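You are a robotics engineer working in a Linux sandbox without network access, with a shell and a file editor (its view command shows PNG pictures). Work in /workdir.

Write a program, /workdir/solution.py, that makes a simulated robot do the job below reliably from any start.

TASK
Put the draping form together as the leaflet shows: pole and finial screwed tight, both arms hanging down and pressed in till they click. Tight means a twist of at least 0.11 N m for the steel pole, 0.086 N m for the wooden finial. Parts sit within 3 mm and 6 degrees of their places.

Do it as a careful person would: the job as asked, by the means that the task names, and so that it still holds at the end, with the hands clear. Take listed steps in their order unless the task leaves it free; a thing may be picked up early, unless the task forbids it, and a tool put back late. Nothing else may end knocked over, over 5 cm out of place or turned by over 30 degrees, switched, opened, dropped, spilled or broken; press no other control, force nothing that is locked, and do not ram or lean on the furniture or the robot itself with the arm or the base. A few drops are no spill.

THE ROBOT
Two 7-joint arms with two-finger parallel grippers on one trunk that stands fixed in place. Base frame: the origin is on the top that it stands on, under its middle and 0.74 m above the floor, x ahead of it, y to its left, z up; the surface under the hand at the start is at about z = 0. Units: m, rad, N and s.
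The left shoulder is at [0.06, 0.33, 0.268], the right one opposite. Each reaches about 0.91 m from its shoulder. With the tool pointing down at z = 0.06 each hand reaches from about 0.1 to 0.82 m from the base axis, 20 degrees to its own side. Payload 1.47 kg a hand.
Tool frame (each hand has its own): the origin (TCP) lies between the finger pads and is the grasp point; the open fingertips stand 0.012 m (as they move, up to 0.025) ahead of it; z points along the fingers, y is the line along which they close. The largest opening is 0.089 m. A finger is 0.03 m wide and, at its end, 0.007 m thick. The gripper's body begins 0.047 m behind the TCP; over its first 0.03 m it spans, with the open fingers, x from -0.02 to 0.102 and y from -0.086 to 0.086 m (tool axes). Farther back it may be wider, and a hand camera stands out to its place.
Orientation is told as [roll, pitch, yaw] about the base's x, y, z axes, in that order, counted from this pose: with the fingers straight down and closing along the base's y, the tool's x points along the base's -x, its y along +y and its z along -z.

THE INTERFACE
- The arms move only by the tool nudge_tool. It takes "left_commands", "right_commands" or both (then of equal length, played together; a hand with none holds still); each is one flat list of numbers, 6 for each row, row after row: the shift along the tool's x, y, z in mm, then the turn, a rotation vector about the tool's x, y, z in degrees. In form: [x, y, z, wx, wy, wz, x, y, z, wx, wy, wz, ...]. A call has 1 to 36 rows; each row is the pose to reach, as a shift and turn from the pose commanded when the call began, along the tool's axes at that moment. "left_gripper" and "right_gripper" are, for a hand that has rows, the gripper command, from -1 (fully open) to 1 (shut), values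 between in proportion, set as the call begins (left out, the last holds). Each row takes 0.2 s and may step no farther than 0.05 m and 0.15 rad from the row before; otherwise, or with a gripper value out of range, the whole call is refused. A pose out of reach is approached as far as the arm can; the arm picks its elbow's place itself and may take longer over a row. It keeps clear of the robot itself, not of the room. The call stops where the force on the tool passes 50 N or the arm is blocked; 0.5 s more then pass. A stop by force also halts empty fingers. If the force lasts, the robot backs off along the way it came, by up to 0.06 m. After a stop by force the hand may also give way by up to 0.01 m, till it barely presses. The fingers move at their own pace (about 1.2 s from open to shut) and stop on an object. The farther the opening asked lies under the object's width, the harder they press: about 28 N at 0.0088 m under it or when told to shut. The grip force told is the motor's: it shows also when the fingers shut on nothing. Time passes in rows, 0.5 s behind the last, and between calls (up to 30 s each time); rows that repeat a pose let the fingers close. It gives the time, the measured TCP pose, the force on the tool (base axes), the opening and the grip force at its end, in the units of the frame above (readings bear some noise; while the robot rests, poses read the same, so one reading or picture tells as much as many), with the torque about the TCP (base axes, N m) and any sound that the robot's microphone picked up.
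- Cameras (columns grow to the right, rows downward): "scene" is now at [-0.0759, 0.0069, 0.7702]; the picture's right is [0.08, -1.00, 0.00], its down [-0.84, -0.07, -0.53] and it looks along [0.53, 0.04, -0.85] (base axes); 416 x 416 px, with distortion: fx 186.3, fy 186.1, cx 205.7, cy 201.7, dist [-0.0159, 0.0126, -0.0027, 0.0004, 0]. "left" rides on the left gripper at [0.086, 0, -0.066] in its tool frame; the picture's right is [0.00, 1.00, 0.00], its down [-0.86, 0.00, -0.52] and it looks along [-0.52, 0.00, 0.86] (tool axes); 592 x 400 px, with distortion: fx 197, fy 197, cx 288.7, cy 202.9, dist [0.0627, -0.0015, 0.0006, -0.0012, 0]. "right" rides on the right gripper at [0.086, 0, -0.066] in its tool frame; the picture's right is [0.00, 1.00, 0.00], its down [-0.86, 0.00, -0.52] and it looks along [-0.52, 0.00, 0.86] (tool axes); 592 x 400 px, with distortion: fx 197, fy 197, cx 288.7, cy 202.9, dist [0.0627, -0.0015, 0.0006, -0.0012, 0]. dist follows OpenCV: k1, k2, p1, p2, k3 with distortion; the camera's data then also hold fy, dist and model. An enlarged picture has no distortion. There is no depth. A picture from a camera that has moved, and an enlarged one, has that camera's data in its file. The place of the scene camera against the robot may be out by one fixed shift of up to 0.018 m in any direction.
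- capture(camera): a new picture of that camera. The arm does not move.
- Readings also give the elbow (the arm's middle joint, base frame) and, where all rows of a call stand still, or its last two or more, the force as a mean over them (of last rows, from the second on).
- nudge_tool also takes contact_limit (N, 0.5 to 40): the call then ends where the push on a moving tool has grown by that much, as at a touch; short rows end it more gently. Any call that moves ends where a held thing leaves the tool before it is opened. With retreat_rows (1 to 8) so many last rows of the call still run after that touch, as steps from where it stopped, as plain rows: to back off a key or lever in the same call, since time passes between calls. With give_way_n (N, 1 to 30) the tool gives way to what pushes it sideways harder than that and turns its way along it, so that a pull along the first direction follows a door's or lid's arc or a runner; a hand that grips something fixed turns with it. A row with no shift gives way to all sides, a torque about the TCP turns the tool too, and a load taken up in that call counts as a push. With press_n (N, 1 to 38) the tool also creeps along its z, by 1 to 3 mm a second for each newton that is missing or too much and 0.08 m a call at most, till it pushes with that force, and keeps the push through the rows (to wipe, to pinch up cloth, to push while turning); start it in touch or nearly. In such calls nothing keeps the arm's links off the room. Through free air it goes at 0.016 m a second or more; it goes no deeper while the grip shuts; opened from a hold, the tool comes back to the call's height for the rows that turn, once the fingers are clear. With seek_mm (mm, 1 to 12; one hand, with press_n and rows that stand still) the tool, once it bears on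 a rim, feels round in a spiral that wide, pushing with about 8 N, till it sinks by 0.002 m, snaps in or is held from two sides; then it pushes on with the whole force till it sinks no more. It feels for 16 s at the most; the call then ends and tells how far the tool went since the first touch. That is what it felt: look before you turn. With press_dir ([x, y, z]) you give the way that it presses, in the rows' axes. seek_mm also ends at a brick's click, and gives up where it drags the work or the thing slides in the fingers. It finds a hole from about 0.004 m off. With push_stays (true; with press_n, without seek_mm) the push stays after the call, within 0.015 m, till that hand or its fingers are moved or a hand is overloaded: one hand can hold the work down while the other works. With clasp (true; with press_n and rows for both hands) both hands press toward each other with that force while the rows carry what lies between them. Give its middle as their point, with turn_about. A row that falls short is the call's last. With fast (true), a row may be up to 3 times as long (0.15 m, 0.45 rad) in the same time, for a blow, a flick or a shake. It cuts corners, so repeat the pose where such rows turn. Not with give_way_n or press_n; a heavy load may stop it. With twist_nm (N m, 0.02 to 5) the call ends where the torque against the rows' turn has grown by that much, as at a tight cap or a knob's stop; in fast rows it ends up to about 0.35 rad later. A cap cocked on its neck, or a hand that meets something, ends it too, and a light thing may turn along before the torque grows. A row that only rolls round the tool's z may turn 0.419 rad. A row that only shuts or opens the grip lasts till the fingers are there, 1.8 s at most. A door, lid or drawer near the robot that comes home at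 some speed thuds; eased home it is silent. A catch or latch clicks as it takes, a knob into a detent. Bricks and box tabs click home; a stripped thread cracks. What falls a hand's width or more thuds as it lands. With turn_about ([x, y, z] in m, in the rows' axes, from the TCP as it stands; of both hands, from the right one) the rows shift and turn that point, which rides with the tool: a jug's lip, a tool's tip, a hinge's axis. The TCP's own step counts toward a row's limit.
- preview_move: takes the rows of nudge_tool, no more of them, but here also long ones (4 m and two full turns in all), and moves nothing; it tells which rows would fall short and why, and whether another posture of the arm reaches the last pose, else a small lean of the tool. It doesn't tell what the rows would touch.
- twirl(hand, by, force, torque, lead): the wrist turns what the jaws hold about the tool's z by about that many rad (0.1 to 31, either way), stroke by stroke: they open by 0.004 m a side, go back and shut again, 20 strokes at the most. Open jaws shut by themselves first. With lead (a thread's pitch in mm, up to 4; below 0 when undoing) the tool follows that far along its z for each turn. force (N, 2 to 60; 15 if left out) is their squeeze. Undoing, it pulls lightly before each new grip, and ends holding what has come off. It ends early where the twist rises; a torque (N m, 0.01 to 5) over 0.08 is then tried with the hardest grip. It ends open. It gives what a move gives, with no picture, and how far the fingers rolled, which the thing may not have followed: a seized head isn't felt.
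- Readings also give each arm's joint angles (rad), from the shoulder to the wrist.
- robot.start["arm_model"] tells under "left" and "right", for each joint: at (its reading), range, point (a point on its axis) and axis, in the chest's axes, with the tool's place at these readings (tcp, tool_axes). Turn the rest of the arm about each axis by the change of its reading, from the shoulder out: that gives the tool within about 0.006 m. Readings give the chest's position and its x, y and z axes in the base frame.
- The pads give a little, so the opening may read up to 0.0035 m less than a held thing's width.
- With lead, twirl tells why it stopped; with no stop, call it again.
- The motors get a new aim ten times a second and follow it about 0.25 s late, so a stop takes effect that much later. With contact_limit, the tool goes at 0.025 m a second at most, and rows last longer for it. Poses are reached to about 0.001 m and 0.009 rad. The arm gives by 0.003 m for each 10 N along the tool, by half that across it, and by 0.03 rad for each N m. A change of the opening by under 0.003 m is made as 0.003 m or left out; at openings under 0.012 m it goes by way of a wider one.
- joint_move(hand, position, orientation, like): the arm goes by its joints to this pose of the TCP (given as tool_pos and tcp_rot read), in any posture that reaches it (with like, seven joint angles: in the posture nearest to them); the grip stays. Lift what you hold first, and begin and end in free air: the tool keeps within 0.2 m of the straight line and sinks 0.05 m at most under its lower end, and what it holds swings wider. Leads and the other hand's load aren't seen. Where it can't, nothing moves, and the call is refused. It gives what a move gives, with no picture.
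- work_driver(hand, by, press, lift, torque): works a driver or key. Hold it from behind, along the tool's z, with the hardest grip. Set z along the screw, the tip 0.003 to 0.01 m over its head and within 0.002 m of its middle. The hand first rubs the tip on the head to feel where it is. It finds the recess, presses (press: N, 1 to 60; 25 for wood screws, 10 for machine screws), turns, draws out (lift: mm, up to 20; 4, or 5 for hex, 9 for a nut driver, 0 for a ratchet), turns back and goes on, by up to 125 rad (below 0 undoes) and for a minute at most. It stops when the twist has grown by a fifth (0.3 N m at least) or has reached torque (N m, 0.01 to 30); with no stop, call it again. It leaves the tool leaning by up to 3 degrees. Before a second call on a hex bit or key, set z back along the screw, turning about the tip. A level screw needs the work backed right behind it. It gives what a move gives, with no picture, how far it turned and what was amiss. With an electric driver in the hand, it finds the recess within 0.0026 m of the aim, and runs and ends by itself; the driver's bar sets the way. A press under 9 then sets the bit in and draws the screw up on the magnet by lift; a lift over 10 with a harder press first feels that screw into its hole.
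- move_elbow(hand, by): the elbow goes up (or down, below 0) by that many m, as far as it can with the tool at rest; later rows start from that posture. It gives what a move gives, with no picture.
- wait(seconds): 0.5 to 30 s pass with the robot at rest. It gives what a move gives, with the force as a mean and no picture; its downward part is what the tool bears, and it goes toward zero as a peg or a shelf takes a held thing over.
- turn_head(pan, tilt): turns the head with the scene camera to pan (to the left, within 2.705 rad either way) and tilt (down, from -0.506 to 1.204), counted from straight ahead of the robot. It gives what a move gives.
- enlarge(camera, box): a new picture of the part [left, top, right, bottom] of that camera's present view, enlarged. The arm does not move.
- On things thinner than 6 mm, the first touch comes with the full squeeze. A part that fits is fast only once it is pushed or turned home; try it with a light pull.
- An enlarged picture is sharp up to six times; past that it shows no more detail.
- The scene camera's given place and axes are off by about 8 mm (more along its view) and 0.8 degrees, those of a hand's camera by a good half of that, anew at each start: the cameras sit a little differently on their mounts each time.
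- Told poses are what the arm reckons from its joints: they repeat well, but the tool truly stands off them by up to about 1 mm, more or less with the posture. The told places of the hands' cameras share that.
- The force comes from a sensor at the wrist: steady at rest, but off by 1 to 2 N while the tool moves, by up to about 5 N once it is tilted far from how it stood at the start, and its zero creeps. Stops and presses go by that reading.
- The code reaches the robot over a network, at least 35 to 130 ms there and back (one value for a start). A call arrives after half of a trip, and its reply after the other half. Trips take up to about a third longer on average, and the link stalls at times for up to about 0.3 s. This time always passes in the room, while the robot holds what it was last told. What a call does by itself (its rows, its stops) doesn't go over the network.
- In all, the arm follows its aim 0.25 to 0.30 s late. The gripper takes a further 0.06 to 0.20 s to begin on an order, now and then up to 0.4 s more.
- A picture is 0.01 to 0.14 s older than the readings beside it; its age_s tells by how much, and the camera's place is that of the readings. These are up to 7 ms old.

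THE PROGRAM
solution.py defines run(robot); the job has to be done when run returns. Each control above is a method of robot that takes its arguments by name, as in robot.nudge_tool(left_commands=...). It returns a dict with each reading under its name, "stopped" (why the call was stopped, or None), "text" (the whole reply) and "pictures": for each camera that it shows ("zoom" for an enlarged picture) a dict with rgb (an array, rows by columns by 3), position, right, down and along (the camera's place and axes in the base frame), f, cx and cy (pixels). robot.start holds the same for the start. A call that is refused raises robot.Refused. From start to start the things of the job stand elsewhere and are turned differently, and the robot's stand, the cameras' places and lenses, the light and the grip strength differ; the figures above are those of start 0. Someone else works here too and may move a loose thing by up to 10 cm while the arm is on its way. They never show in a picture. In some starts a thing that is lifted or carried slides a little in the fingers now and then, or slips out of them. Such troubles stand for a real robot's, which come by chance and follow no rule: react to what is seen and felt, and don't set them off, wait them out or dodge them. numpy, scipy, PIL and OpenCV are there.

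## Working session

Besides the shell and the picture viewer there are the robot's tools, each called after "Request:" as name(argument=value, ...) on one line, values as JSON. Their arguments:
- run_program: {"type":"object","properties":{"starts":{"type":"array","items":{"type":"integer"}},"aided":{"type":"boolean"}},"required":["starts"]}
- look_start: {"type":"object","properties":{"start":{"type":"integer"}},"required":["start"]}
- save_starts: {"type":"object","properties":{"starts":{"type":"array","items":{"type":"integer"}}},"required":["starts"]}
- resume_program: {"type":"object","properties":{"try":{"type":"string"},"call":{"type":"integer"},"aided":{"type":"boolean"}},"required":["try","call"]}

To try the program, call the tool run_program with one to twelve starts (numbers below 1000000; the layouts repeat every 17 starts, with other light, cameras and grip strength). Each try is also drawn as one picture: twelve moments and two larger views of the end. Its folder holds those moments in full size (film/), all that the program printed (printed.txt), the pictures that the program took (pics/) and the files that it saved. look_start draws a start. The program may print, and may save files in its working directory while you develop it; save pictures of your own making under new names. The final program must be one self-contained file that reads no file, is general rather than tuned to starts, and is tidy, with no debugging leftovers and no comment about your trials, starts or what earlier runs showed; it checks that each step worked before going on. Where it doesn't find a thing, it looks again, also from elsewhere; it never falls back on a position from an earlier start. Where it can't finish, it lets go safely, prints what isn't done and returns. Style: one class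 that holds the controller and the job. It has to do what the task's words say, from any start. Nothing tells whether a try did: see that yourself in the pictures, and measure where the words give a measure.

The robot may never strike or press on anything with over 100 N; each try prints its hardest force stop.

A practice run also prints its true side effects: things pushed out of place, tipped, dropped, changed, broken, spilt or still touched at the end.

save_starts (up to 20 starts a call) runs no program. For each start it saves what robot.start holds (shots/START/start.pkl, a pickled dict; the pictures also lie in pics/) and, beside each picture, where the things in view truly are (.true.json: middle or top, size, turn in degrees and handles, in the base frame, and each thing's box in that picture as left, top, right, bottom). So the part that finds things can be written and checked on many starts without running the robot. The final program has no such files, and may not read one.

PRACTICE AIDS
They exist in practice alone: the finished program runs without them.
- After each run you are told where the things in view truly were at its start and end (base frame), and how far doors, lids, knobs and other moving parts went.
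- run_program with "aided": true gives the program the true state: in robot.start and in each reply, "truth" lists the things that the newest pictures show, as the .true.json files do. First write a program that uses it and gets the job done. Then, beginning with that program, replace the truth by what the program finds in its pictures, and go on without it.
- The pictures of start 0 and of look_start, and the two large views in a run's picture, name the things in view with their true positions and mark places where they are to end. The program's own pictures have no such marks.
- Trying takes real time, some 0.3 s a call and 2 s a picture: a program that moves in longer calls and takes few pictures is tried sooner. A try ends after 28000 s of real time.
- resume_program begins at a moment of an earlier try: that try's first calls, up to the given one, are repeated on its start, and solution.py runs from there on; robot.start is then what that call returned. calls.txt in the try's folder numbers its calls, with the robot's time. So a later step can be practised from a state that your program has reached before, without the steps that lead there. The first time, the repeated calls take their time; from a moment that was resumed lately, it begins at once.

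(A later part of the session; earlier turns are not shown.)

```bash
cd /workdir; cat src/40_handling.py
```

```text
    # ---- Taking and setting down ----

    def park(self, hand, avoid=None):
        """Takes a hand up to its own side, clear of any balls to avoid; a load is kept as level as it is."""
        spots = np.array([(.2, .56, .5), (.27, .5, .5), (.33, .42, .52), (.3, .33, .56), (.05, .64, .5), (-.12, .6, .5)])
        spots[:, 1] *= np.sign(self.arms[hand].points[0, 1])
        situation = self.situation(hand)
        if avoid is not None:
            situation.other = np.vstack([situation.other[0], avoid[0]]), np.r_[situation.other[1], avoid[1] + 0.01]
        if (np.linalg.norm(self.tool(hand)[:3, 3] - spots, axis=1).min() > 0.01
                or self.room(situation, self.joints(hand)[None])[0] < -0.005):
            attitude = shift(-self.tool(hand)[:3, 3]) @ self.tool(hand) if self.held[hand] else FINGERS_DOWN
            tracks = [[shift(spot) @ turn(Z * angle) @ attitude] for spot in spots for angle in AROUND[::3]]
            if self.go_to_best(hand, tracks, [situation], np.repeat(np.arange(len(spots)), 8)) is None and avoid is not None:
                self.park(hand)

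    @staticmethod
    def opening_for(width):
        return min(width + 0.022, FULL_OPENING)

    def descents(self, hand, tools, top, touching, **changes):
        """Tracks that come straight down to these tool poses from a height, and their situations."""
        heights = np.linspace(top, 0, int(top / 0.05) + 2)
        close = self.situation(hand, touching=(*touching, 'table'), **changes)
        return (np.array([[shift(0, 0, height) @ tool for height in heights] for tool in tools]),
                [self.situation(hand, **changes)] + [close] * (len(heights) - 1))

    def pick_plan(self, hand, name, grip, pose=None, **changes):
        pose = self.things[name] if pose is None else pose
        return self.descents(hand, pose @ grip.tools, 0.075, [name], opening=self.opening_for(grip.width), load=None,
                             things={name: pose}, **changes)

    def seat(self, name):
        """Where a part of the stack belongs."""
        base, height, _ = SEATS[name]
        return self.things[base] @ shift(0, 0, height)

    def seat_plan(self, hand, name, hold, turns=AROUND, **changes):
        """Tracks that lower a part, held at the pose hold in the tool frame, onto its seat."""
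        tools = [self.seat(name) @ turn(Z * angle) @ inverse(hold) for angle in turns]
        top = SEATS[name][2] + (0.09 if name == 'cage' else 0.035)
        return self.descents(hand, tools, top, self.form, load=(name, hold), things={name: None}, **changes)

    def choose_grip(self, name):
        """The hand and the grip that can best take a part and bring it to its seat, or None."""
        best, choice = np.inf, None
        for hand in HANDS:
            for grip in GRIPS[name]:
                cost = grip.penalty + self.rate(hand, *self.pick_plan(hand, name, grip, other=None))[1].min()
                if cost < best:
                    cost += self.rate(hand, *self.seat_plan(
                        hand, name, inverse(grip.tools[0]), AROUND[::2], opening=grip.width, other=None))[1].min()
                self.note('  option', name, hand, cost)
                if cost < best:
                    best, choice = cost, (hand, grip)
        return choice

    def take(self, hand, name, grip):
        """Picks a thing up, after a last look at it."""
        self.set_opening(hand, self.opening_for(grip.width))
        index = self.approach(hand, *self.pick_plan(hand, name, grip))
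        if index is None:
            raise Setback(f'the {name} is out of reach')
        for height in (0.075, 0.035):
            self.glide(hand, shift(0, 0, height) @ self.things[name] @ grip.tools[index], rest=1)
            self.look_closely(hand, name)
        goal = self.things[name] @ grip.tools[index]
        self.glide(hand, shift(0, 0, 0.03) @ goal)
        if self.glide(hand, goal, step=0.005, rest=1, contact_limit=6)['stopped']:
            self.glide(hand, shift(0, 0, 0.075) @ goal)
            raise Setback(f'the fingers met something on their way to the {name}')
        self.steer(hand, (0, 0, 0), goal[:3, 3], 0.8 * MM)
        self.set_opening(hand, 0)
        self.note('closed', name, self.opening(hand), self.now[hand + '_finger_force'], self.force(hand), (inverse(goal) @ self.tool(hand))[:3, 3] / MM)
        if abs(self.opening(hand) - grip.width) > 0.006:
            raise Setback(f'the fingers did not close on the {name} as they should')
        self.held[hand] = name, inverse(self.tool(hand)) @ self.things[name]
        self.origins[name], self.things[name] = self.things[name], None
        self.slide(hand, 0.075 * Z, step=0.01, rest=1)
        self.note('lifted', name, self.opening(hand), self.force(hand))
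        self.look_at_load(hand)

    def look_closely(self, hand, name):
        kind, pose = self.kind(name), self.things[name]
        view = self.zoom(hand, place(pose, kind.points), 0.012)
        spread = {'finial': (5, 5, .5, 3, 3, 8), 'arm': (5, 5, .3, 0, 0, 4)}.get(name.split()[0], (5, 5, .2, 0, 0, 4 * (kind.period > 0)))
        guess = self.guess(name, pose, spread, pivot=shift(place(pose, kind.middle)))
        self.fit([view], [guess], (30, 20, 14, 8, 4, 2.5))
        self.note('close look', name, guess.score, guess.count, (guess.pose - pose)[:3, 3] / MM)
        if guess.score < 0.3:
            raise Setback(f'the {name} is not where it was')
        self.things[name] = guess.pose

    def load_pose(self, hand):
        return self.tool(hand) @ self.held[hand][1]

    def load_guess(self, hand, hold=None):
        name, hold = self.held[hand][0], self.held[hand][1] if hold is None else hold
        if name.startswith('arm'):
            along = place(inverse(hold @ LIMB), (0, 0, .012))[2]
            return self.guess(name, hold, (1.5, 1, 1.5, 1.5, 1.5, 5), hand=hand, pivot=hold @ LIMB @ shift(0, 0, along))
        return self.guess(name, hold, (2, .7, 2, .5, 2, .5), hand=hand, pivot=shift(0, 0, .012))

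    def look_at_load(self, hand):
        """Measures how the load sits in the fingers; it may have slid or swung between them."""
        name, hold = self.held[hand]
        points = place(self.load_pose(hand), self.kind(name).points)
        load = self.load_guess(hand)
        self.fit([self.zoom(hand, points)], [load], (20, 14, 8, 4, 2.5))
        if load.score < 0.5:
            views = [self.zoom(hand, points, 0.08)]
            rivals = [self.load_guess(hand, shift(0, 0, .012) @ turn(Y * angle * DEG) @ shift(0, 0, slid - .012) @ hold)
                      for angle in range(-48, 49, 8) for slid in (0, .008)]
            load = self.best_fit(views, rivals)
        self.note('load', name, load.score, load.count, (load.pose - hold)[:3, 3] / MM, rotation_vector(load.pose @ inverse(hold)) / DEG)
        if load.score < 0.3:
            raise Setback(f'the {name} cannot be seen in the fingers')
        self.held[hand] = name, load.pose

    def form_guess(self, spread):
        """All that is put together so far, as one thing to be fitted."""
        return self.joint_guess({name: self.things[name] for name in self.form}, spread)

    def move_form(self, foot):
        change = foot @ inverse(self.things['foot'])
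        self.things.update({name: change @ self.things[name] for name in self.form})

    def form_points(self):
        return np.concatenate([place(self.things[name], self.kind(name).points) for name in self.form])

    def look_at_form(self, hand):
        form = self.form_guess((4, 4, .2, 0, 0, 0))
        self.fit([self.zoom(hand, self.form_points())], [form], (20, 14, 8, 4, 2.5))
        self.note('form', form.score, form.count, (form.pose - self.things['foot'])[:3, 3] / MM)
        self.move_form(form.pose)

    def line_up(self, hand, views):
        """Measures the load and the form in the same pictures and brings the load's axis over its seat."""
        name, hold = self.held[hand]
        load, form = self.load_guess(hand), self.form_guess((1.5, 1.5, .3, 0, 0, 0))
        self.fit(views, [load, form])
        self.note('line up', name, load.score, load.count, (load.pose - hold)[:3, 3] / MM, form.score, form.count, (form.pose - self.things['foot'])[:3, 3] / MM)
        if form.score < 0.3:
            raise Setback('the form is not where it was')
        self.held[hand] = name, load.pose
        self.move_form(form.pose)

    def gap(self, hand):
        """How high the load is over its seat."""
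        return self.load_pose(hand)[2, 3] - self.seat(self.held[hand][0])[2, 3]

    def mouth(self, hand):
        """The point of the load that meets the pole or the stud first, in the load's own frame."""
        return Z * (0.062 if self.held[hand][0] == 'cage' else 0)

    def hover(self, hand, height, aside=np.zeros(3)):
        """Brings the load upright over its seat, at this height."""
        name, hold = self.held[hand]
        target = place(self.seat(name), height * Z) + aside
        self.glide(hand, frame(target, Z, self.load_pose(hand)[:3, 1]) @ inverse(hold), step=0.01, rest=1)
        self.steer(hand, place(hold, self.mouth(hand)), target + self.mouth(hand))

    def lower(self, hand, low, aside=np.zeros(3)):
        """Lowers the load along its seat's axis to this height over the seat; tells whether it touched before that."""
        name, mouth = self.held[hand][0], self.mouth(hand)
        for height in np.linspace(self.gap(hand), low, int(abs(self.gap(hand) - low) / 0.04) + 2)[1:]:
            way = place(self.seat(name), mouth + height * Z) + aside - place(self.load_pose(hand), mouth)
            way[:2] *= 0.7
            stopped = self.slide(hand, way, step=0.004, rest=1, contact_limit=4)['stopped']
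            if stopped:
                break
        self.note('lowered', name, stopped, self.gap(hand) / MM, self.force(hand), np.array(self.now[hand + '_torque']), (self.load_pose(hand) - self.seat(name))[:2, 3] / MM)
        return bool(stopped)

    def feel_down(self, hand, low, play):
        """Lowers the load to within the play of a height; where it is held up, it tries a little to each side."""
        tries = [radius * heading(angle + radius / MM) for radius in (1.3 * MM, 2.6 * MM) for angle in AROUND[[0, 12, 8, 20, 4, 16]]]
        aside = np.zeros(3)
        while self.lower(hand, low, aside) and self.gap(hand) > low + play:
            if not tries:
                raise Setback(f'the {self.held[hand][0]} did not go down on to its seat')
            aside = tries.pop(0)
            self.slide(hand, 2 * MM * Z)
            self.hover(hand, self.gap(hand), aside)

    def let_go(self, hand, rise):
        name = self.held[hand][0]
        self.things[name], self.held[hand] = self.load_pose(hand), None
        self.set_opening(hand, self.opening_for(self.opening(hand)))
        self.slide(hand, rise * Z)

    def resting(self, name, pose, spot):
        """The thing turned as in this pose, lying on the table with its middle over a spot."""
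        kind = self.kind(name)
        return shift(*(spot[:2] - place(pose, kind.middle)[:2]), -place(pose, kind.points)[:, 2].min()) @ pose

    def free_spots(self, name, count=8):
        """Places on the table with much room round them, the nearer to the thing the better."""
        spots = np.array([(x, y, 0.02) for x in np.arange(.18, .62, .03) for y in np.arange(-.42, .43, .03)])
        scenery = self.scenery({name: None})
        tall = self.distances(spots + 0.12 * Z, scenery)[:, scenery.names != 'table'].min(axis=1)
        low = self.distances(spots, scenery)[:, scenery.names != 'table'].min(axis=1)
        bases = np.min([np.linalg.norm((spots - arm.points[0])[:, :2], axis=1) for arm in self.arms.values()], axis=0)
        reach = np.linalg.norm(self.kind(name).points - self.kind(name).middle, axis=1).max()
        merit = (np.minimum(low - reach, 0.08) + np.minimum(tall, 0.16) + np.minimum(bases, 0.3)
                 - 0.1 * np.linalg.norm(spots - self.things[name][:3, 3], axis=1))
        merit[(low < reach + 0.025) | ~self.on_table(spots, reach + 0.06)] = -np.inf
        chosen = []
        while len(chosen) < count and np.isfinite(merit.max()):
            chosen.append(spots[merit.argmax()])
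            merit[np.linalg.norm(spots - chosen[-1], axis=1) < 0.09] = -np.inf
        return chosen

    @staticmethod
    def above_table(tool, width):
        """Whether the corners of the pads stay off the table."""
        corners = [(x, y * (width / 2 + 0.007), fingertip_reach(width)) for x in (-.015, .015) for y in (-1, 1)]
        return place(tool, corners)[:, 2].min() > 1.4 * MM

    def relocate(self, name, grips, attitude):
        """Sets a thing down on a free spot, turned like the attitude or about the vertical from it.

        Tells whether any of the grips allowed that."""
        poses = np.array([self.resting(name, turn(Z * angle) @ attitude, spot)
                          for spot in self.free_spots(name) for angle in AROUND[::2]])
        grips = [grip for grip in grips if len(poses) and self.above_table(poses[0] @ grip.tools[0], grip.width)
                 and self.above_table(self.resting(name, self.things[name], Z) @ grip.tools[0], grip.width)]
        options = [(self.rate(hand, *self.pick_plan(hand, name, grip, other=None))[1].min(), hand, grip)
                   for hand in HANDS for grip in grips]
        best, choice = np.inf, None
        for cost, hand, grip in sorted(options, key=lambda option: option[0])[:8]:
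            if cost + 1 < best:
                cost += self.rate(hand, *self.descents(
                    hand, poses @ grip.tools[0], 0.06, [], opening=self.opening_for(grip.width), other=None,
                    load=(name, inverse(grip.tools[0])), things={name: None}), tries=6)[1].min()
                self.note('  relocate option', hand, cost)
                if cost < best:
                    best, choice = cost, (hand, grip)
        if choice is None:
            return False
        hand, grip = choice
        self.take(hand, name, grip)
        hold = self.held[hand][1]
        if not self.kind(name).period:
            poses = np.array([frame(pose[:3, 3], pose[:3, 2], pose[:3, :3] @ grip.tools[0][:3, 1]) for pose in poses])
            hold = frame(hold[:3, 3], hold[:3, 2], Y)
        tracks, situations = self.descents(hand, poses @ inverse(hold), 0.06, [], opening=self.opening_for(grip.width))
        index = self.go_to_best(hand, tracks, situations)
        if index is None:
            raise Setback(f'no place was found for the {name}')
        self.glide(hand, shift(0, 0, 0.015) @ tracks[index][-1], rest=1)
        self.look_at_load(hand)
        self.slide(hand, -Z * (place(self.load_pose(hand), self.kind(name).points)[:, 2].min() + 0.3 * MM),
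                   step=0.003, rest=1, contact_limit=4)
        self.note('set down', name, place(self.load_pose(hand), self.kind(name).points)[:, 2].min() / MM, self.force(hand), self.load_pose(hand)[:3, 2])
        self.let_go(hand, 0.06)
        self.look_closely(hand, name)
        return True
```

```bash
cd /workdir; cat src/60_job.py src/80_run.py
```

```text
    # ---- The job ----

    def holder(self, name):
        return next((hand for hand in HANDS if self.held[hand] and self.held[hand][0] == name), None)

    def fetch(self, name):
        """Takes a part of the stack, unless a hand has it already, and carries it over its seat; gives the hand."""
        hand = self.holder(name)
        if hand is None:
            self.inspect(name)
            if name == 'finial':
                self.stand_finial_up()
            if self.things[name][2, 2] < 0.95:
                raise Setback(f'the {name} does not stand upright')
            choice = self.choose_grip(name)
            if choice is None:
                raise Setback(f'the {name} is out of reach')
            hand, grip = choice
            self.take(hand, name, grip)
            self.mark(name + '_taken')
        if self.approach(hand, *self.seat_plan(hand, name, self.held[hand][1])) is None:
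            raise Setback(f'the {name} cannot be brought to its seat')
        self.rest(hand)
        self.look_at_load(hand)
        return hand

    def thread_on(self, hand, play):
        """Lines the load up with its seat and lowers it; it has to come within this play of the seat."""
        name = self.held[hand][0]
        entry = SEATS[name][2]
        for height in (self.gap(hand), entry + 0.008):
            self.hover(hand, height)
            tip = place(self.seat(name), (0, 0, entry + (0.062 if name == 'cage' else 0)))
            views = [self.zoom(hand, self.form_points()), self.zoom(hand, [tip, self.load_pose(hand)[:3, 3]], 0.03)]
            self.line_up(hand, views)
        self.hover(hand, entry + 0.005)
        if name == 'ring':
            self.feel_down(hand, POLE_SHOULDER + 0.008, 0.002)
            self.line_up(hand, [self.zoom(hand, self.form_points())])
            self.hover(hand, POLE_SHOULDER + 0.004)
        self.feel_down(hand, -0.002, play + 0.002)

    def settle(self, name):
        """Counts a part as being on its seat."""
        self.things[name] = frame(self.seat(name)[:3, 3], Z, self.things[name][:3, 1])
        self.form.append(name)

    def stack(self, name):
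        hand = self.fetch(name)
        self.thread_on(hand, 0.003)
        self.let_go(hand, SEATS[name][2] + 0.03 if name in ('ring', 'cage') else 0.07)
        self.settle(name)

    def screw_down(self, hand, pitch):
        """Turns the load down its thread till it is snug, and lets go of it."""
        name = self.held[hand][0]
        for _ in range(5):
            reply = self.call('twirl', hand=hand, by=31, force=60, torque=0.07, lead=pitch)
            self.aims[hand] = self.tool(hand)
            self.note('twirl', reply['stopped'], reply['fingers rolled'], self.gap(hand) / MM)
            if reply['stopped']:
                break
        else:
            self.set_opening(hand, 0)
            raise Setback(f'the {name} did not take its thread')
        self.things[name], self.held[hand] = self.load_pose(hand), None
        self.settle(name)

    def screw_pole(self):
        hand = self.fetch('pole')
        self.thread_on(hand, 0.008)
        self.screw_down(hand, 1.25)
        self.set_opening(hand, 0.032)
        self.slide(hand, 0.07 * Z)
        self.look_at_form(hand)

    def tighten_pole(self):
        """Takes the pole by its collar and swings the hand round it till the twist is well over what is asked."""
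        axis = shift(self.things['pole'][:3, 3])
        swings = [axis @ turn(-Z * angle) @ inverse(axis) for angle in (0, 0.3, 0.6)]
        grasps = np.concatenate([self.things['pole'] @ grip.tools for grip in GRIPS['collar']])
        away = [unit(grasp[:3, 2] * (-1, -1, 0)) * 0.05 + 0.04 * Z for grasp in grasps]
        tracks = [[shift(back) @ grasp, shift(back / 3) @ grasp] + [swing @ grasp for swing in swings]
                  + [swings[-1] @ shift(back) @ grasp] for grasp, back in zip(grasps, away)]

        def situations(hand, **changes):
            return [self.situation(hand, .047, **changes)] + [self.situation(hand, .047, touching=self.form, **changes)] * 5

        hand = min(HANDS, key=lambda hand: self.rate(hand, tracks, situations(hand, other=None))[1].min())
        self.set_opening(hand, 0.047)
        index = self.approach(hand, tracks, situations(hand))
        if index is None:
            raise Setback('the collar of the pole is out of reach')
        self.glide(hand, tracks[index][1], rest=1)
        before = self.things['foot']
        self.look_at_form(hand)
        axis = shift(self.things['pole'][:3, 3])
        grasp = self.things['foot'] @ inverse(before) @ grasps[index]
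        self.glide(hand, grasp, step=0.005, rest=1, contact_limit=6)
        self.steer(hand, (0, 0, 0), grasp[:3, 3])
        twists, unloaded = [0.0, 0.0], self.twist_about(hand, axis[:3, 3])
        self.set_opening(hand, 0)
        while len(twists) < 17 and min(twists[-2:]) < 0.2:
            self.glide(hand, axis @ turn(-Z * 0.04) @ inverse(axis) @ self.aims[hand], rest=1)
            twists.append(self.twist_about(hand, axis[:3, 3]) - unloaded)
        self.note('collar', index, np.array(twists), self.force(hand))
        self.set_opening(hand, 0.047)
        self.slide(hand, unit(self.tool(hand)[:3, 2] * (-1, -1, 0)) * 0.05 + 0.04 * Z)
        if np.median(twists[-3:]) < 0.14:
            raise Setback('the pole did not get tight')

    def twist_about(self, hand, point):
        """The torque on the tool about an upright axis through a point."""
        return (self.now[hand + '_torque'] + np.cross(self.tool(hand)[:3, 3] - point, self.force(hand)))[2]

    def stand_finial_up(self):
        """Tips the lying finial upright on the table, in as many regrasps as that takes."""
        for _ in range(6):
            pose = self.things['finial']
            tilt = angle_between(pose[:3, 2], Z)
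            self.note('finial tilt', tilt / DEG)
            if tilt < 0.3:
                return
            level = shift(place(pose, (0, 0, .023))) @ turn(Z * bearing(pose[:3, 2]))
            for goal in (FINIAL_TILTS[int(tilt > 1.8)], tilt):
                change = (tilt - goal) / DEG
                grips = [grip(0, .027, .006, side * lean, aside, [np.pi * (side < 0)], at=inverse(pose) @ level)
                         for lean in change / 2 + np.arange(-18, 19, 6) + 1e-3 for side in (1, -1)
                         for aside in [np.clip((abs(lean) - abs(lean - change) * (goal > 0)) / 50, -1, 1) * 0.006]]
                if self.relocate('finial', grips, turn(-level[:3, 1] * change * DEG) @ pose):
                    break
            else:
                break
        raise Setback('the finial could not be stood up')

    def hold_plan(self, hand, grips, **changes):
        """Tracks that bring the fingers straight on to the torso, and their situations."""
        torso = changes.get('things', self.things)['torso']
        tools = np.concatenate([torso @ grip.tools for grip in grips])
        opening = self.opening_for(grips[0].width) * (grips[0].width > 0)
        close = self.situation(hand, opening, None, self.form, **changes)
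        return (np.array([[tool @ shift(0, 0, -back) for back in (0.075, 0.035, 0)] for tool in tools]),
                [self.situation(hand, opening, None, **changes), close, close])

    @staticmethod
    def penalties(grips):
        return np.concatenate([np.full(len(grip.tools), grip.penalty) for grip in grips])

    def spun(self, angle):
        """Where the torso and all that it carries would be after a spin about the pole."""
        change = self.things['torso'] @ turn(Z * angle) @ inverse(self.things['torso'])
        return {name: change @ self.things[name] for name in self.form[self.form.index('torso'):]}

    def upper_guess(self, spread, angle=0.0):
        """The torso and all that it carries, as one thing to be fitted."""
        return self.joint_guess(self.spun(angle), spread)

    def move_upper(self, torso):
        change = torso @ inverse(self.things['torso'])
        self.things.update({name: change @ pose for name, pose in self.spun(0).items()})

    def look_at_torso(self, hand, angles=(0,)):
        """Finds how the torso stands and is turned, trying these spins from where it is thought to be."""
        view = self.zoom(hand, place(self.things['torso'], PARTS['torso'].points), 0.015)
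        upper = self.best_fit([view], [self.upper_guess((2, 2, .5, .4, .4, 6), angle) for angle in angles])
        self.note('upper', upper.score, upper.count, (upper.pose - self.things['torso'])[:3, 3] / MM, rotation_vector(upper.pose @ inverse(self.things['torso'])) / DEG)
        self.move_upper(upper.pose)

    def hold_torso(self, hand, **changes):
        """Takes the torso by the neck, with the jaws closing along the line of the shoulders."""
        grips = GRIPS['neck']
        self.set_opening(hand, self.opening_for(grips[0].width))
        tracks, situations = self.hold_plan(hand, grips, **changes)
        index = self.go_to_best(hand, tracks, situations, self.penalties(grips))
        if index is None:
            raise Setback('the torso cannot be held')
        grasp = inverse(self.things['torso']) @ tracks[index][-1]
        self.glide(hand, tracks[index][0], rest=1)
        self.look_at_torso(hand)
        goal = self.things['torso'] @ grasp
        self.glide(hand, goal @ shift(0, 0, -0.04))
        reply = self.glide(hand, goal, step=0.005, rest=1, contact_limit=4)
        self.steer(hand, (0, 0, 0), goal[:3, 3])
        before = self.force(hand)
        self.set_opening(hand, 0)
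        self.note('holding', index, reply['stopped'], self.opening(hand), self.force(hand) - before)

    def bar_shoulder(self, hand):
        """Puts the shut fingers in the way of the torso's shoulder, so that it cannot spin on the pole."""
        self.set_opening(hand, 0)
        tracks, situations = self.hold_plan(hand, GRIPS['stop'], other=self.swept_balls(OTHER[hand], self.gap(OTHER[hand])))
        index = self.go_to_best(hand, tracks, situations)
        if index is None:
            raise Setback('the torso cannot be kept from spinning')
        self.glide(hand, tracks[index][1])
        reply = self.glide(hand, tracks[index][2], step=0.005, contact_limit=3)
        self.note('bar', index, reply['stopped'])

    def release_torso(self, hand):
        self.set_opening(hand, self.opening_for(self.opening(hand)))
        self.glide(hand, self.aims[hand] @ shift(0, 0, -0.075))

    def swept_balls(self, hand, drop):
        """The balls of an arm whose hand spins about its axis, this far below where it is."""
        balls = self.hand_balls(0.036)[0]
        balls = np.vstack([np.c_[place(shift(0, 0, drop) @ turn(Z * angle), balls[:, :3]), balls[:, 3]] for angle in AROUND[::2]])
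        return self.standing_balls(hand, balls=balls)

    def screw_finial(self):
        hand = self.fetch('finial')
        self.bar_shoulder(OTHER[hand])
        for height in (0.025, 0.014):
            self.hover(hand, height)
            load, upper = self.load_guess(hand), self.upper_guess((2, 2, .5, .3, .3, 3))
            self.fit([self.zoom(hand, place(self.seat('finial'), [(0, 0, -.06), (0, 0, .06)]), 0.02)], [load, upper])
            self.note('line up', load.score, upper.score, (upper.pose - self.things['torso'])[:3, 3] / MM, (load.pose - self.held[hand][1])[:3, 3] / MM, load.pose[:3, 2])
            self.move_upper(upper.pose)
            self.held[hand] = 'finial', load.pose
        self.hover(hand, 0.012)
        self.feel_down(hand, -0.002, 0.0092)
        self.mark('finial_on')
        self.screw_down(hand, 1.0)
        self.mark('finial_twirled')
        self.tighten_finial(hand)
        self.set_opening(hand, 0.049)
        self.slide(hand, 0.05 * Z, rest=1)
        self.look_at_torso(hand, (0, -.2, -.4, -.6))
        self.back_off(OTHER[hand])

    def tighten_finial(self, hand):
        """Turns the snug finial on in small steps till the twist is well over what is asked."""
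        self.glide(hand, self.aims[hand] @ turn(-Z * 0.9), rest=1)
        twists, unloaded = [0.0, 0.0], self.now[hand + '_torque'][2]
        self.set_opening(hand, 0)
        while len(twists) < 20 and min(twists[-2:]) < 0.135:
            self.glide(hand, self.aims[hand] @ turn(Z * 0.04), rest=1)
            twists.append(self.now[hand + '_torque'][2] - unloaded)
        self.note('finial twists', np.array(twists))

    # ---- The whole of it ----

    def back_off(self, hand):
        """Opens fingers that are shut on something they do not carry, and goes back to where the close work began."""
        self.aims[hand] = self.tool(hand)
        if self.held[hand] is None and self.opening(hand) > 0.003 and self.now[hand + '_finger_force'] > 5:
            self.set_opening(hand, self.opening_for(self.opening(hand)))
        way = (self.berths[hand] - self.tool(hand))[:3, 3]
        if np.linalg.norm(way) > 0.003:
            self.slide(hand, way, step=0.01, contact_limit=10)

    def clear_plate(self):
        """Stands the finial up on a free spot, which also takes it off the plate if it lies there."""
        if self.holder('finial') is None:
            self.inspect('finial')
            self.stand_finial_up()

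    def steps(self):
        return [('finding the parts', self.survey), ('screwing the pole on', self.screw_pole),
                ('tightening the pole', self.tighten_pole), ('the pincushion', lambda: self.stack('ring')),
                ('the cage', lambda: self.stack('cage')), ('the torso', lambda: self.stack('torso')),
                ('standing the finial up', self.clear_plate), ('the neck plate', lambda: self.stack('plate')),
                ('the finial', self.screw_finial), ('the first arm', lambda: self.mount_arm('arm 1', SOCKETS[0])),
                ('the second arm', lambda: self.mount_arm('arm 2', SOCKETS[1]))]

    def work(self, first=0):
        steps = self.steps()
        for index, (label, step) in list(enumerate(steps))[first:]:
            for attempt in range(3):
                try:
                    if index:
                        self.refresh()
                    step()
                    break
                except Setback as setback:
                    print(f'{label}: {setback}')
                    self.note('SETBACK', label, setback)
                    self.mark(f'setback_{index}_{attempt}')
                    for hand in HANDS:
                        self.back_off(hand)
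            else:
                print('Not done: ' + ', '.join(label for label, _ in steps[index:]))
                break
            self.mark(f'step{index}')
        else:
            print('The draping form is put together.')
        for hand in HANDS:
            self.park(hand)
```

```bash
cd /workdir; cat src/70_arms.py; cat dev/devbase.py dev/e8.py dev/build.py dev/ed.py dev/fake.py
```

```text
    # ---- The arms ----

    def arm_grips(self, name):
        """Ways to pick a lying arm up from above, near its middle."""
        limb = self.things[name] @ LIMB
        return [grip(0, .023, .008, tilt, .003 * bool(tilt), [0, np.pi], abs(along + .075) * 30 + abs(tilt) / 20,
                     at=inverse(self.things[name]) @ shift(place(limb, (0, 0, along))) @ turn(Z * bearing(limb[:3, 2])))
                for along in (-.075, -.06, -.095, -.115) for tilt in (0, 20, -20)]

    def press_plan(self, hand, socket, hold, **changes):
        """The track that brings an arm, held at the pose hold in the tool frame, into a socket, and its situations."""
        seat = changes.get('things', self.things)['torso'] @ socket
        close = self.situation(hand, .048, ('arm', hold), self.form, **changes)
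        return (np.array([[seat @ shift(0, 0, -back) @ inverse(hold) for back in (0.07, 0.03, 0)]]),
                [self.situation(hand, .048, ('arm', hold), **changes), close, close])

    def plan_pressing(self, name, socket):
        """Chooses the hand that fetches an arm and then steadies the torso, the grips, and the torso's spin."""
        best, choice = np.inf, None
        for giver in HANDS:
            presser = OTHER[giver]
            fetching, pick = min(((self.rate(giver, *self.pick_plan(giver, name, grip, other=None))[1].min() + grip.penalty, grip)
                                  for grip in self.arm_grips(name)), key=lambda option: option[0])
            options = []
            for angle in (AROUND - np.pi) if np.isfinite(fetching) else ():
                for grip in GRIPS['shoulder']:
                    cost, balls = self.track_balls(presser, *self.press_plan(
                        presser, socket, inverse(grip.tools[0]), things=self.spun(angle), other=None))
                    options.append((fetching + cost + grip.penalty + 0.7 * (abs(angle) > 0.01), angle, grip, balls))
            for cost, angle, grip, balls in sorted(options, key=lambda option: option[0])[:20]:
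                if cost < best:
                    holds = self.rate(giver, *self.hold_plan(giver, GRIPS['neck'], things=self.spun(angle), other=balls))[1]
                    cost += (holds + self.penalties(GRIPS['neck'])).min()
                    if cost < best:
                        best, choice = cost, (giver, pick, grip, angle)
                        self.note('  pressing', giver, cost, fetching, angle / DEG, GRIPS['shoulder'].index(grip) if 0 else grip.penalty, (holds + self.penalties(GRIPS['neck'])).argmin())
        if choice is None:
            raise Setback(f'no way was found to mount {name}')
        return choice

    def spin_torso(self, angle):
        """Turns the torso on its pole by the finial."""
        tools = self.things['finial'] @ GRIPS['finial'][0].tools
        tracks = np.array([[shift(0, 0, .05) @ tool] + [tool @ turn(-Z * angle * share) for share in np.linspace(0, 1, 6)]
                           + [shift(0, 0, .05) @ tool @ turn(-Z * angle)] for tool in tools])

        def situations(hand, **changes):
            close = self.situation(hand, .049, None, self.form, **changes)
            return [self.situation(hand, .049, None, **changes)] + [close] * 7

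        hand = min(HANDS, key=lambda hand: self.rate(hand, tracks, situations(hand, other=None))[1].min())
        self.set_opening(hand, .049)
        index = self.approach(hand, tracks, situations(hand))
        if index is None:
            raise Setback('the torso cannot be turned')
        grasp = inverse(self.things['finial']) @ tracks[index][1]
        self.glide(hand, tracks[index][0], rest=1)
        self.look_at_torso(hand)
        grasp = self.things['finial'] @ grasp
        self.glide(hand, grasp, step=0.005, rest=1, contact_limit=4)
        self.steer(hand, (0, 0, 0), grasp[:3, 3])
        self.set_opening(hand, 0)
        self.glide(hand, self.aims[hand] @ turn(-Z * angle), rest=3)
        self.note('spun', angle / DEG, self.force(hand), np.array(self.now[hand + '_torque']))
        self.set_opening(hand, .049)
        self.things.update(self.spun(angle))
        self.slide(hand, 0.05 * Z, rest=1)
        self.look_at_torso(hand, (0, -0.2, 0.2))

    def hand_over(self, giver, grip):
        """Passes an arm to the other hand, which takes it by the shoulder from behind the peg."""
        taker, (name, hold) = OTHER[giver], self.held[giver]
        count = 500
        tools = np.array([frame(spot, self.random.normal((0, -0.8 * np.sign(self.arms[giver].points[0, 1]), -0.4), 0.5), self.random.normal(size=3))
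                          for spot in self.random.uniform((.25, -.35, .12), (.65, .35, .45), (count, 3))])
        grasps = tools @ hold @ grip.tools[0]
        giving = np.stack([tools, tools @ shift(0, 0, -.07)], axis=1)
        taking = np.stack([grasps @ shift(0, 0, -back) for back in (.07, .03, 0)], axis=1)
        opening = self.opening_for(grip.width)
        postures, costs = self.rate(giver, giving, [self.situation(giver, other=None)] * 2, tries=8)
        chosen = np.flatnonzero(np.isfinite(costs))
        costs[chosen] += self.rate(taker, taking[chosen], [self.situation(taker, opening, other=None)] * 3, tries=8)[1]
        costs += 4 * tools[:, 2, 3]
        self.note('  hand over', np.isfinite(costs).sum(), np.sort(costs)[:4])

        def situations(**changes):
            return ([self.situation(taker, opening, **changes)]
                    + [self.situation(taker, opening, touching=['hand'], **changes)] * 2)

        for index in np.argsort(costs)[:min(20, np.isfinite(costs).sum())]:
            if (np.isfinite(self.rate(taker, taking[[index]], situations(other=self.standing_balls(giver, postures[index])))[1][0])
                    and self.travel(giver, postures[index], tools[index])):
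                break
        else:
            raise Setback(f'{name} cannot be handed over')
        self.rest(giver)
        self.look_at_load(giver)
        self.set_opening(taker, opening)
        grasp = self.load_pose(giver) @ grip.tools[0]
        if self.go_to_best(taker, np.array([[grasp @ shift(0, 0, -back) for back in (.07, .03, 0)]]), situations()) is None:
            raise Setback(f'{name} cannot be handed over')
        self.glide(taker, grasp @ shift(0, 0, -.04), rest=1)
        seen = self.guess(name, self.load_pose(giver), (2, 2, 2, .5, .5, .5), pivot=self.load_pose(giver))
        self.fit([self.zoom(taker, place(self.load_pose(giver), self.kind(name).points))], [seen], (20, 14, 8, 4, 2.5))
        self.note('taker sees', seen.score, seen.count, (seen.pose - self.load_pose(giver))[:3, 3] / MM)
        grasp = seen.pose @ grip.tools[0]
        reply = self.glide(taker, grasp, step=0.005, rest=1, contact_limit=4)
        self.steer(taker, (0, 0, 0), grasp[:3, 3])
        self.set_opening(taker, 0)
        self.note('taken over', reply['stopped'], self.opening(taker), self.force(taker), self.force(giver))
        self.held[taker], self.held[giver] = (name, inverse(self.tool(taker)) @ seen.pose), None
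        self.set_opening(giver, opening)
        self.glide(giver, self.aims[giver] @ shift(0, 0, -.07), rest=1)
        load = self.load_guess(taker)
        points = place(self.load_pose(taker), self.kind(name).points)
        self.fit([self.zoom(hand, points) for hand in HANDS], [load], (20, 14, 8, 4, 2.5))
        self.note('handed', load.score, load.count, (load.pose - self.held[taker][1])[:3, 3] / MM, rotation_vector(inverse(self.held[taker][1]) @ load.pose) / DEG)
        self.held[taker] = name, load.pose

    def offer_arm(self, hand, socket):
        """Brings the held arm's peg to the mouth of a socket while the other hand steadies the torso."""
        name, hold = self.held[hand]
        if self.approach(hand, *self.press_plan(hand, socket, hold)) is None:
            raise Setback(f'{name} cannot be brought to its socket')
        self.hold_torso(OTHER[hand], other=self.track_balls(hand, *self.press_plan(hand, socket, hold))[1])
        for back in (0.05, 0.025, 0.013):
            goal = self.things['torso'] @ socket @ shift(0, 0, -back)
            self.glide(hand, goal @ inverse(self.held[hand][1]), step=0.01, rest=1)
            if back > 0.02:
                load, upper = self.load_guess(hand), self.upper_guess((2, 2, 1, .3, .3, 3))
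                seat, mount = self.things['torso'] @ socket, self.mounts[OTHER[hand]]
                points = np.array([seat[:3, 3], goal[:3, 3]])
                self.fit([self.zoom(hand, points, 0.04), self.zoom(OTHER[hand], [*points, place(goal @ LIMB, (0, 0, -.15))], 0.03)],
                         [load, upper], camera=OTHER[hand])
                self.mounts[OTHER[hand]] = mount
                self.note('line up', load.score, upper.score, place(inverse(seat) @ upper.pose @ socket, (0, 0, 0)) / MM, (load.pose - self.held[hand][1])[:3, 3] / MM)
                self.move_upper(upper.pose)
                self.held[hand] = name, load.pose
        self.steer(hand, place(self.held[hand][1], (0, 0, .009)), place(goal, (0, 0, .009)), 0.3 * MM)

    def squeeze(self, hand, seat, most):
        """Pushes along a socket's axis while the other hand pushes back, till the catch snaps; tells whether it did."""
        backer, way = OTHER[hand], seat[:3, 2]
        unloaded = {side: self.force(side) for side in HANDS}
        push = backing = 0.0
        snapped, gone = False, {side: np.zeros(3) for side in HANDS}
        pushes = []
        while not snapped and push < most and len(pushes) < 45 and not (len(pushes) > 5 and 8 < push < pushes[-5] + 1):
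            steps = {hand: way * 0.9 * MM, backer: -way * np.clip(0.25 * (0.9 * push + 1.5 * (push > 2) - backing), -1, 1) * MM}
            snapped = self.heard(self.slide_both(steps), 'snap', 'click')
            gone = {side: gone[side] + steps[side] for side in HANDS}
            push, backing = (unloaded[hand] - self.force(hand)) @ way, (self.force(backer) - unloaded[backer]) @ way
            pushes.append(push)
            self.note('  squeeze', push, backing, gone[hand] @ way / MM, gone[backer] @ way / MM, (self.force(hand) - unloaded[hand]) @ seat[:3, :3], snapped)
        for _ in range(4):
            if max(push, backing) > 2:
                self.slide_both({hand: -way * push * 0.25 * MM, backer: way * backing * 0.25 * MM})
                push, backing = (unloaded[hand] - self.force(hand)) @ way, (self.force(backer) - unloaded[backer]) @ way
                self.note('  relax', push, backing)
        return snapped

    @staticmethod
    def heard(reply, *sounds):
        return any(sound in line for line in reply['text'].splitlines() if line.startswith('heard') for sound in sounds)

    def mount_arm(self, name, socket):
        self.inspect(name)
        giver, pick, grip, angle = self.plan_pressing(name, socket)
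        hand = OTHER[giver]
        if abs(angle) > 0.01:
            self.spin_torso(angle)
        self.take(giver, name, pick)
        self.hand_over(giver, grip)
        self.offer_arm(hand, socket)
        self.mark(name + '_offered')
        self.press_arm(hand, socket)

    def press_arm(self, hand, socket):
        name, giver = self.held[hand][0], OTHER[hand]
        seat = self.things['torso'] @ socket
        reply = self.slide(hand, seat[:3, :3] @ (0, 0, -.004) + seat[:3, 3] - self.load_pose(hand)[:3, 3], step=0.002, rest=1, contact_limit=3)
        self.note('entered', reply['stopped'], (inverse(seat) @ self.load_pose(hand))[:3, 3] / MM, self.force(hand))
        snapped = self.squeeze(hand, seat, 32)
        self.note('pressed', snapped, (inverse(seat) @ self.load_pose(hand))[:3, 3] / MM)
        self.held[hand], self.things[name] = None, seat
        self.form.append(name)
        self.set_opening(hand, .048)
        self.glide(hand, self.aims[hand] @ shift(0, 0, -.07), rest=1)
        self.release_torso(giver)
        self.look_at_torso(giver)
import pickle, time, base64, zlib, traceback
np.set_printoptions(precision=4, suppress=True, linewidth=160)
NAMES={'cast iron foot':'foot','ring pincushion':'ring','skirt cage':'cage','linen torso':'torso','neck plate':'plate','steel pole':'pole','wooden finial':'finial','padded arm':'arm','draping form leaflet':'leaflet','peg block':'block'}
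def bright(rgb): return np.ascontiguousarray((255*(rgb[:,:,::-1]/255.)**.7).astype(np.uint8))
def draw(j,view,guesses,label='',sc=1):
    im=bright(view.rgb)
    if sc!=1: im=cv2.resize(im,None,fx=sc,fy=sc,interpolation=cv2.INTER_CUBIC)
    P=[inverse(j.eye(view))@(view.tools[g.hand]@g.pose if g.hand else g.pose) for g in guesses]
    B=[place(p,g.skin.triangles) for p,g in zip(P,guesses)]
    for k,(g,p) in enumerate(zip(guesses,P)):
        e,s,n=j.outline(view,g.skin,p,B[:k]+B[k+1:]+j.screens(view,[n for q in guesses for n in q.names]))
        E=g.skin.edges[e]; uv=j.pixels(view.lens,place(p,E[:,0]+s[:,None]*(E[:,1]-E[:,0])))
        for u in (uv+.5)*sc-.5: cv2.circle(im,tuple(np.rint(u*16).astype(int)),10,[(0,0,255),(0,255,0),(255,0,255)][k%3],-1,cv2.LINE_AA,4)
    cv2.putText(im,label,(3,14),0,.45,(0,255,255),1)
    return im
def fmt(x):
    if isinstance(x,np.ndarray): return '['+' '.join('%.4g'%v for v in np.round(x,4).ravel() if 1)+']' if np.abs(x).max()<1.0 else '['+' '.join('%.2f'%v for v in x.ravel())+']'
    if isinstance(x,(float,np.floating)): return '%.4g'%x
    return str(x)
class Dev(DrapingFormJob):
    calls=0; fits=0; saving=True; quiet=False
    def note(self,*w):
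        line='[%.0f #%d c%.0f] '%(self.now['time_s'],self.calls,time.process_time())+' '.join(fmt(x) for x in w)
        if self.saving: open('log.txt','a').write(line+'\n')
        if not self.quiet: print(line)
    def call(self,control,**a):
        r=super().call(control,**a); self.calls+=1
        if self.saving: open('replies.txt','a').write('#%d %s %s\n%s\n'%(self.calls,control,{k:v for k,v in a.items() if 'commands' not in k},r['text']))
        return r
    def fit(self,views,guesses,*a,**k):
        before=[SimpleNamespace(**vars(g)) for g in guesses]
        super().fit(views,guesses,*a,**k)
        if self.saving and not self.searching:
            self.fits+=1
            for i,v in enumerate(views):
                cv2.imwrite('fit_%04d_%03d_%d.jpg'%(self.calls,self.fits,i),draw(self,v,guesses,'#%d '%self.calls+' '.join('%s %.2f'%(g.names[0],g.score) for g in guesses)))
    searching=False
    def search(self,view,name,*a,**k):
        self.searching=True
        try: G=super().search(view,name,*a,**k)
        finally: self.searching=False
        if self.saving:
            self.fits+=1; cv2.imwrite('fit_%04d_%03d_s.jpg'%(self.calls,self.fits),draw(self,view,G[:1],'#%d search %s '%(self.calls,name)+' '.join('%.2f'%g.merit for g in G[:4])))
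        return G
    def confirmed(self,view,name):
        self.searching=True
        try: return super().confirmed(view,name)
        finally: self.searching=False
    def mark(self,tag):
        self.note('MARK',tag)
        if self.saving: pickle.dump({k:v for k,v in vars(self).items() if k not in('robot','overviews')},open('state_%s.pkl'%tag,'wb'))
    @classmethod
    def restore(cls,robot,blob):
        j=cls.__new__(cls); vars(j).update(pickle.loads(zlib.decompress(base64.b64decode(blob)))); j.robot=robot; j.overviews={}; vars(j).setdefault('origins',{})
        j.now.update({k:v for k,v in robot.start.items() if k!='pictures'}); return j
    def load_truth(self):
        k=0
        for t in self.now['truth']:
            n=NAMES[t['name']]
            if n=='arm': k+=1; n='arm %d'%k
            z=t['foot_top_z'][0] if n=='pole' else t['centre'][2] if n=='finial' else 0
            self.things[n]=shift(t['centre'][0],t['centre'][1],z)@turn(Z*t['yaw']*DEG)@(LYING_ARM if n[:3]=='arm' else np.eye(4))
        L=self.things['leaflet']
        self.walls=[box((-2,.13,0),(2,1,2),L),box((.9,-2,0),(2,2,2),L)]
    def from_truth(self,name):
        self.capture('scene')
        t=[t for t in self.now['truth'] if NAMES[t['name']]==name][0]
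        self.things[name]=shift(t['centre'][0],t['centre'][1],0)@turn(Z*t['yaw']*DEG)
        if name=='finial':
            c=np.array(t['centre']); h='left' if c[1]>self.things['foot'][1,3] else 'right'; self.park(OTHER[h])
            vs=[self.look_at(h,c,.035,self.lookouts(c,[.2],[60*DEG,75*DEG],AROUND),[name])]; G=[]; s=self.saving; self.saving=False
            for a in AROUND[::2]:
                T=self.resting(name,turn(Z*a)@turn(Y*t['tilt']*DEG),c); G.append(self.guess(name,T,(4,4,.5,3,3,15),pivot=shift(c))); self.fit(vs,G[-1:],(30,20,14,8,4,2.5))
            self.saving=s; g=max(G,key=lambda g:g.score); self.note('finial',g.score,g.pose[:3,2]); self.things[name]=g.pose
def run(robot):
    j=Dev(robot); j.quiet=True
    try: j.work()
    except Exception: j.note(traceback.format_exc()); print(traceback.format_exc()[-900:]); j.mark('crash')
import sys,glob,base64,zlib
parts=[open(f).read() for f in sorted(glob.glob('/workdir/src/*.py'))]
s=''.join(parts)
open('/workdir/dev/job.py','w').write(s)
for f in sys.argv[1:]:
    s+='\n\n'+('STATE=%r\n'%base64.b64encode(zlib.compress(open(f,'rb').read())) if f.endswith('.pkl') else open(f).read())
open('/workdir/solution.py','w').write(s)
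compile(s,'solution.py','exec')
def sub(path, old, new, count=1):
    path='/workdir/src/'+path if '/' not in path else path
    s=open(path).read()
    assert old in s, (path, old)
    open(path,'w').write(s.replace(old,new) if count==0 else s.replace(old,new,count))
def cut(path, start, end, new):
    path='/workdir/src/'+path if '/' not in path else path
    s=open(path).read()
    a=s.index(start); b=s.index(end,a) if end else len(s)
    open(path,'w').write(s[:a]+new+s[b:])
exec(open('/workdir/dev/tools.py').read())
LAY=pickle.load(open('/workdir/dev/layouts.pkl','rb'))
class Fake(Dev):
    """kinematics only"""
    def __init__(self,s,seed=0):
        st=pickle.load(open(f'/workdir/shots/{s%17}/start.pkl','rb')); super().__init__(SimpleNamespace(start=st,Refused=KeyError))
        self.lines=[]; self.now['truth']=LAY[s%17]; self.load_truth(); self.random=np.random.default_rng(seed)
        self.find_table(self.view_of('scene',st['pictures']['scene']))
        for t in LAY[s%17]:
            if NAMES[t['name']]=='finial': self.things['finial']=self.resting('finial',turn(Z*t['yaw']*DEG)@turn(Y*t['tilt']*DEG),np.array(t['centre']))
        self.legcount=0
    def note(self,*w): self.lines.append(' '.join(fmt(x) for x in w))
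    def mark(self,t): self.note('MARK',t,'%.0f'%time.process_time())
    def put(self,h,q):
        T=self.links(h,q[None])[0,8]; self.now[h+'_joint angles']=q; self.now[h+'_tool_pos']=T[:3,3]
        self.now[h+'_tcp_rot']=Rotation.from_matrix((T@FINGERS_DOWN)[:3,:3]).as_euler('xyz')
    def call(self,c,**a):
        self.calls+=1
        if c=='joint_move': self.put(a['hand'],np.array(a['like'])); self.legcount+=1
        if c=='nudge_tool':
            for h in HANDS:
                if h+'_gripper' in a:
                    w=(1-a[h+'_gripper'])/2*FULL_OPENING; self.now[h+'_grip_width']=w if w>0 else self.expect
                if h+'_commands' in a:
                    for r in np.reshape(a[h+'_commands'],(-1,6)):
                        q,ok,_=self.solve(h,(self.aims[h]@shift(r[:3]*MM)@turn(r[3:]*DEG))[None],self.joints(h)[None],30)
                        if not ok[0]: self.note('UNREACHED',h,q[0])
                        self.put(h,q[0])
        return dict(stopped='x' if c=='twirl' else None,text='',**{'fingers rolled':1})
    expect=0
    def take(self,h,n,g): self.expect=g.width; super().take(h,n,g); self.expect=0
    def hand_over(self,h,g): self.expect=g.width; super().hand_over(h,g); self.expect=0
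    def zoom(self,c,*a): return SimpleNamespace(camera=c,told=self.tool(c)@HAND_CAMERA)
    def fit(self,views,guesses,*a,**k):
        for g in guesses: g.score,g.count=1,100
    def search(self,v,n,*a):
        g=self.loose_guess(n,self.things[n]); g.merit=1; return [g]
    def refresh(self):
        for h in HANDS: self.park(h)
    def survey(self):
        for h in HANDS: self.slide(h,Z*max(0.45-self.tool(h)[2,3],0),step=.04)
        self.refresh()
    def twist_about(self,h,p): self.tw=getattr(self,'tw',0)+.04; return self.tw
    def tighten_finial(self,h): pass
    def squeeze(self,*a): return True
    def lower(self,h,low,aside=np.zeros(3)): super().lower(h,max(low,0),aside); return False
if __name__=='__main__':
    import io,contextlib
    for s in map(int,sys.argv[1:]):
        j=Fake(s); t0=time.time(); out=io.StringIO()
        with contextlib.redirect_stdout(out): j.work()
        open('/tmp/fake_%d.txt'%s,'w').write('\n'.join(j.lines))
        print(s,'%.0fs'%(time.time()-t0),'legs',j.legcount,'calls',j.calls,'unreached',sum('UNREACHED' in l for l in j.lines),out.getvalue().replace('\n',' | ')[:400],flush=True)
```

```bash
cd /workdir; cat dev/t16.py dev/tools.py dev/data.py; ls runs | tail -5; ls shots | head -50; df -h /workdir | tail -1
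```

```text
exec(open('/workdir/dev/data.py').read())
ims=[]; out=[]
S=[(s,pickle.load(open(f'/workdir/shots/{s}/start.pkl','rb'))) for s in range(17)]+[(int(r[-2:]),pickle.load(open(r+'/data.pkl','rb'))['start']) for r in RUNS]
for s,st in sorted(S,key=lambda a:a[0]%17):
    j=Dev(SimpleNamespace(start=st)); v=j.view_of('scene',st['pictures']['scene']); j.find_table(v)
    out.append('%d: %.0f %.2f %.2f'%(s,bearing(j.table[:3,0])/DEG,*j.table[:2,3]))
    im=bright(v.rgb); L=j.likeness(v,'table'); im[...,2]=np.maximum(im[...,2],(L*200).astype(np.uint8))
    C=np.array([(-1,-1),(1,-1),(1,1),(-1,1)])*TABLE_SIZE/2
    P=np.concatenate([np.linspace(a,b,60) for a,b in zip(C,np.roll(C,1,0))]); P=place(inverse(j.eye(v))@j.table,np.c_[P,0*P[:,0]])
    for u in j.pixels(v.lens,P[P[:,2]>.05]): cv2.circle(im,tuple(u.astype(int)),1,(0,255,255),-1)
    cv2.putText(im,str(s),(5,30),0,1,(0,0,255),2); ims.append(im)
print(' | '.join(out)); sheet(ims,8,sc=.55)
import sys,pickle,json,time
sys.path.insert(0,'/workdir/dev')
exec(open('/workdir/dev/job.py').read()); exec(open('/workdir/dev/devbase.py').read())
def offline(s=9):
    st=pickle.load(open(f'/workdir/shots/{s%17}/start.pkl','rb')); st['truth']=json.load(open(f'/workdir/shots/{s%17}/pics/000_scene.true.json'))['things']
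    return Dev(SimpleNamespace(start=st))
Dev.saving=False
def sheet(ims,cols,out='/workdir/dev/a.png',sc=1):
    h=max(i.shape[0] for i in ims);w=max(i.shape[1] for i in ims)
    M=np.zeros(((len(ims)+cols-1)//cols*h,cols*w,3),np.uint8)
    for k,i in enumerate(ims): M[k//cols*h:k//cols*h+i.shape[0],k%cols*w:k%cols*w+i.shape[1]]=i
    cv2.imwrite(out,cv2.resize(M,None,fx=sc,fy=sc,interpolation=cv2.INTER_AREA) if sc!=1 else M)
def section(j,view,T,r0,r1,z0,z1,k,grid=5,label='',side=None):
    """picture laid on the plane through the z axis of T that faces the camera; mm, k px per mm"""
    eye=j.eye(view); c=place(inverse(T),eye[:3,3]); x=unit(np.cross(Z,c)) if side is None else side
    rs=np.arange(r0,r1,1/k); zs=np.arange(z1,z0,-1/k)
    pts=(rs[None,:,None]*x+zs[:,None,None]*Z)*MM
    uv=j.pixels(view.lens,place(inverse(eye)@T,pts)).astype('f')
    im=cv2.remap(bright(view.rgb),uv[...,0],uv[...,1],cv2.INTER_CUBIC); ov=im.copy()
    for r in np.arange(np.ceil(r0/grid)*grid,r1,grid):
        cv2.line(ov,(int((r-r0)*k),0),(int((r-r0)*k),9999),(0,255,255),1)
        if r%(2*grid)==0: cv2.putText(im,'%d'%r,(int((r-r0)*k)-6,len(zs)-3),0,.35,(0,0,255),1)
    for z in np.arange(np.ceil(z0/grid)*grid,z1,grid):
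        cv2.line(ov,(0,int((z1-z)*k)),(9999,int((z1-z)*k)),(0,255,255),1)
        if z%(2*grid)==0: cv2.putText(im,'%d'%z,(0,int((z1-z)*k)+3),0,.35,(0,0,255),1)
    im=cv2.addWeighted(im,.8,ov,.2,0); cv2.putText(im,label+' el%.0f'%(90-angle_between(c-Z*(z0+z1)/2*MM,Z)/DEG),(25,12),0,.4,(255,255,255),1)
    return im
exec(open('/workdir/dev/tools.py').read())
import glob
RUNS=['runs/022_start17']+sorted(glob.glob('runs/023_*')+glob.glob('runs/024_*'))
def load(r):
    D=pickle.load(open(r+'/data.pkl','rb')); j=Dev(SimpleNamespace(start=D['start'])); j.quiet=True
    T=[]
    for t in D['truth'].values():
        if not any(u['name']==t['name'] and np.linalg.norm(np.array(u['centre'])-t['centre'])<.01 for u in T): T.append(t)
    return j,[(t,SimpleNamespace(**v)) for t,v in D['views']],T
_load=load
def load(r):
    j,V,T=_load(r)
    for t,v in V:
        for h in HANDS: j.now[h+'_joint angles']=v.postures[h]
        v.balls=j.robot_balls(v.camera)
    return j,V,T
024_start31
024_start32
025_start34
025_start35
025_start43
0
1
10
11
12
13
14
15
16
2
3
4
5
6
7
8
9
/dev/vda        252G  2.3G   79G   3% /
```

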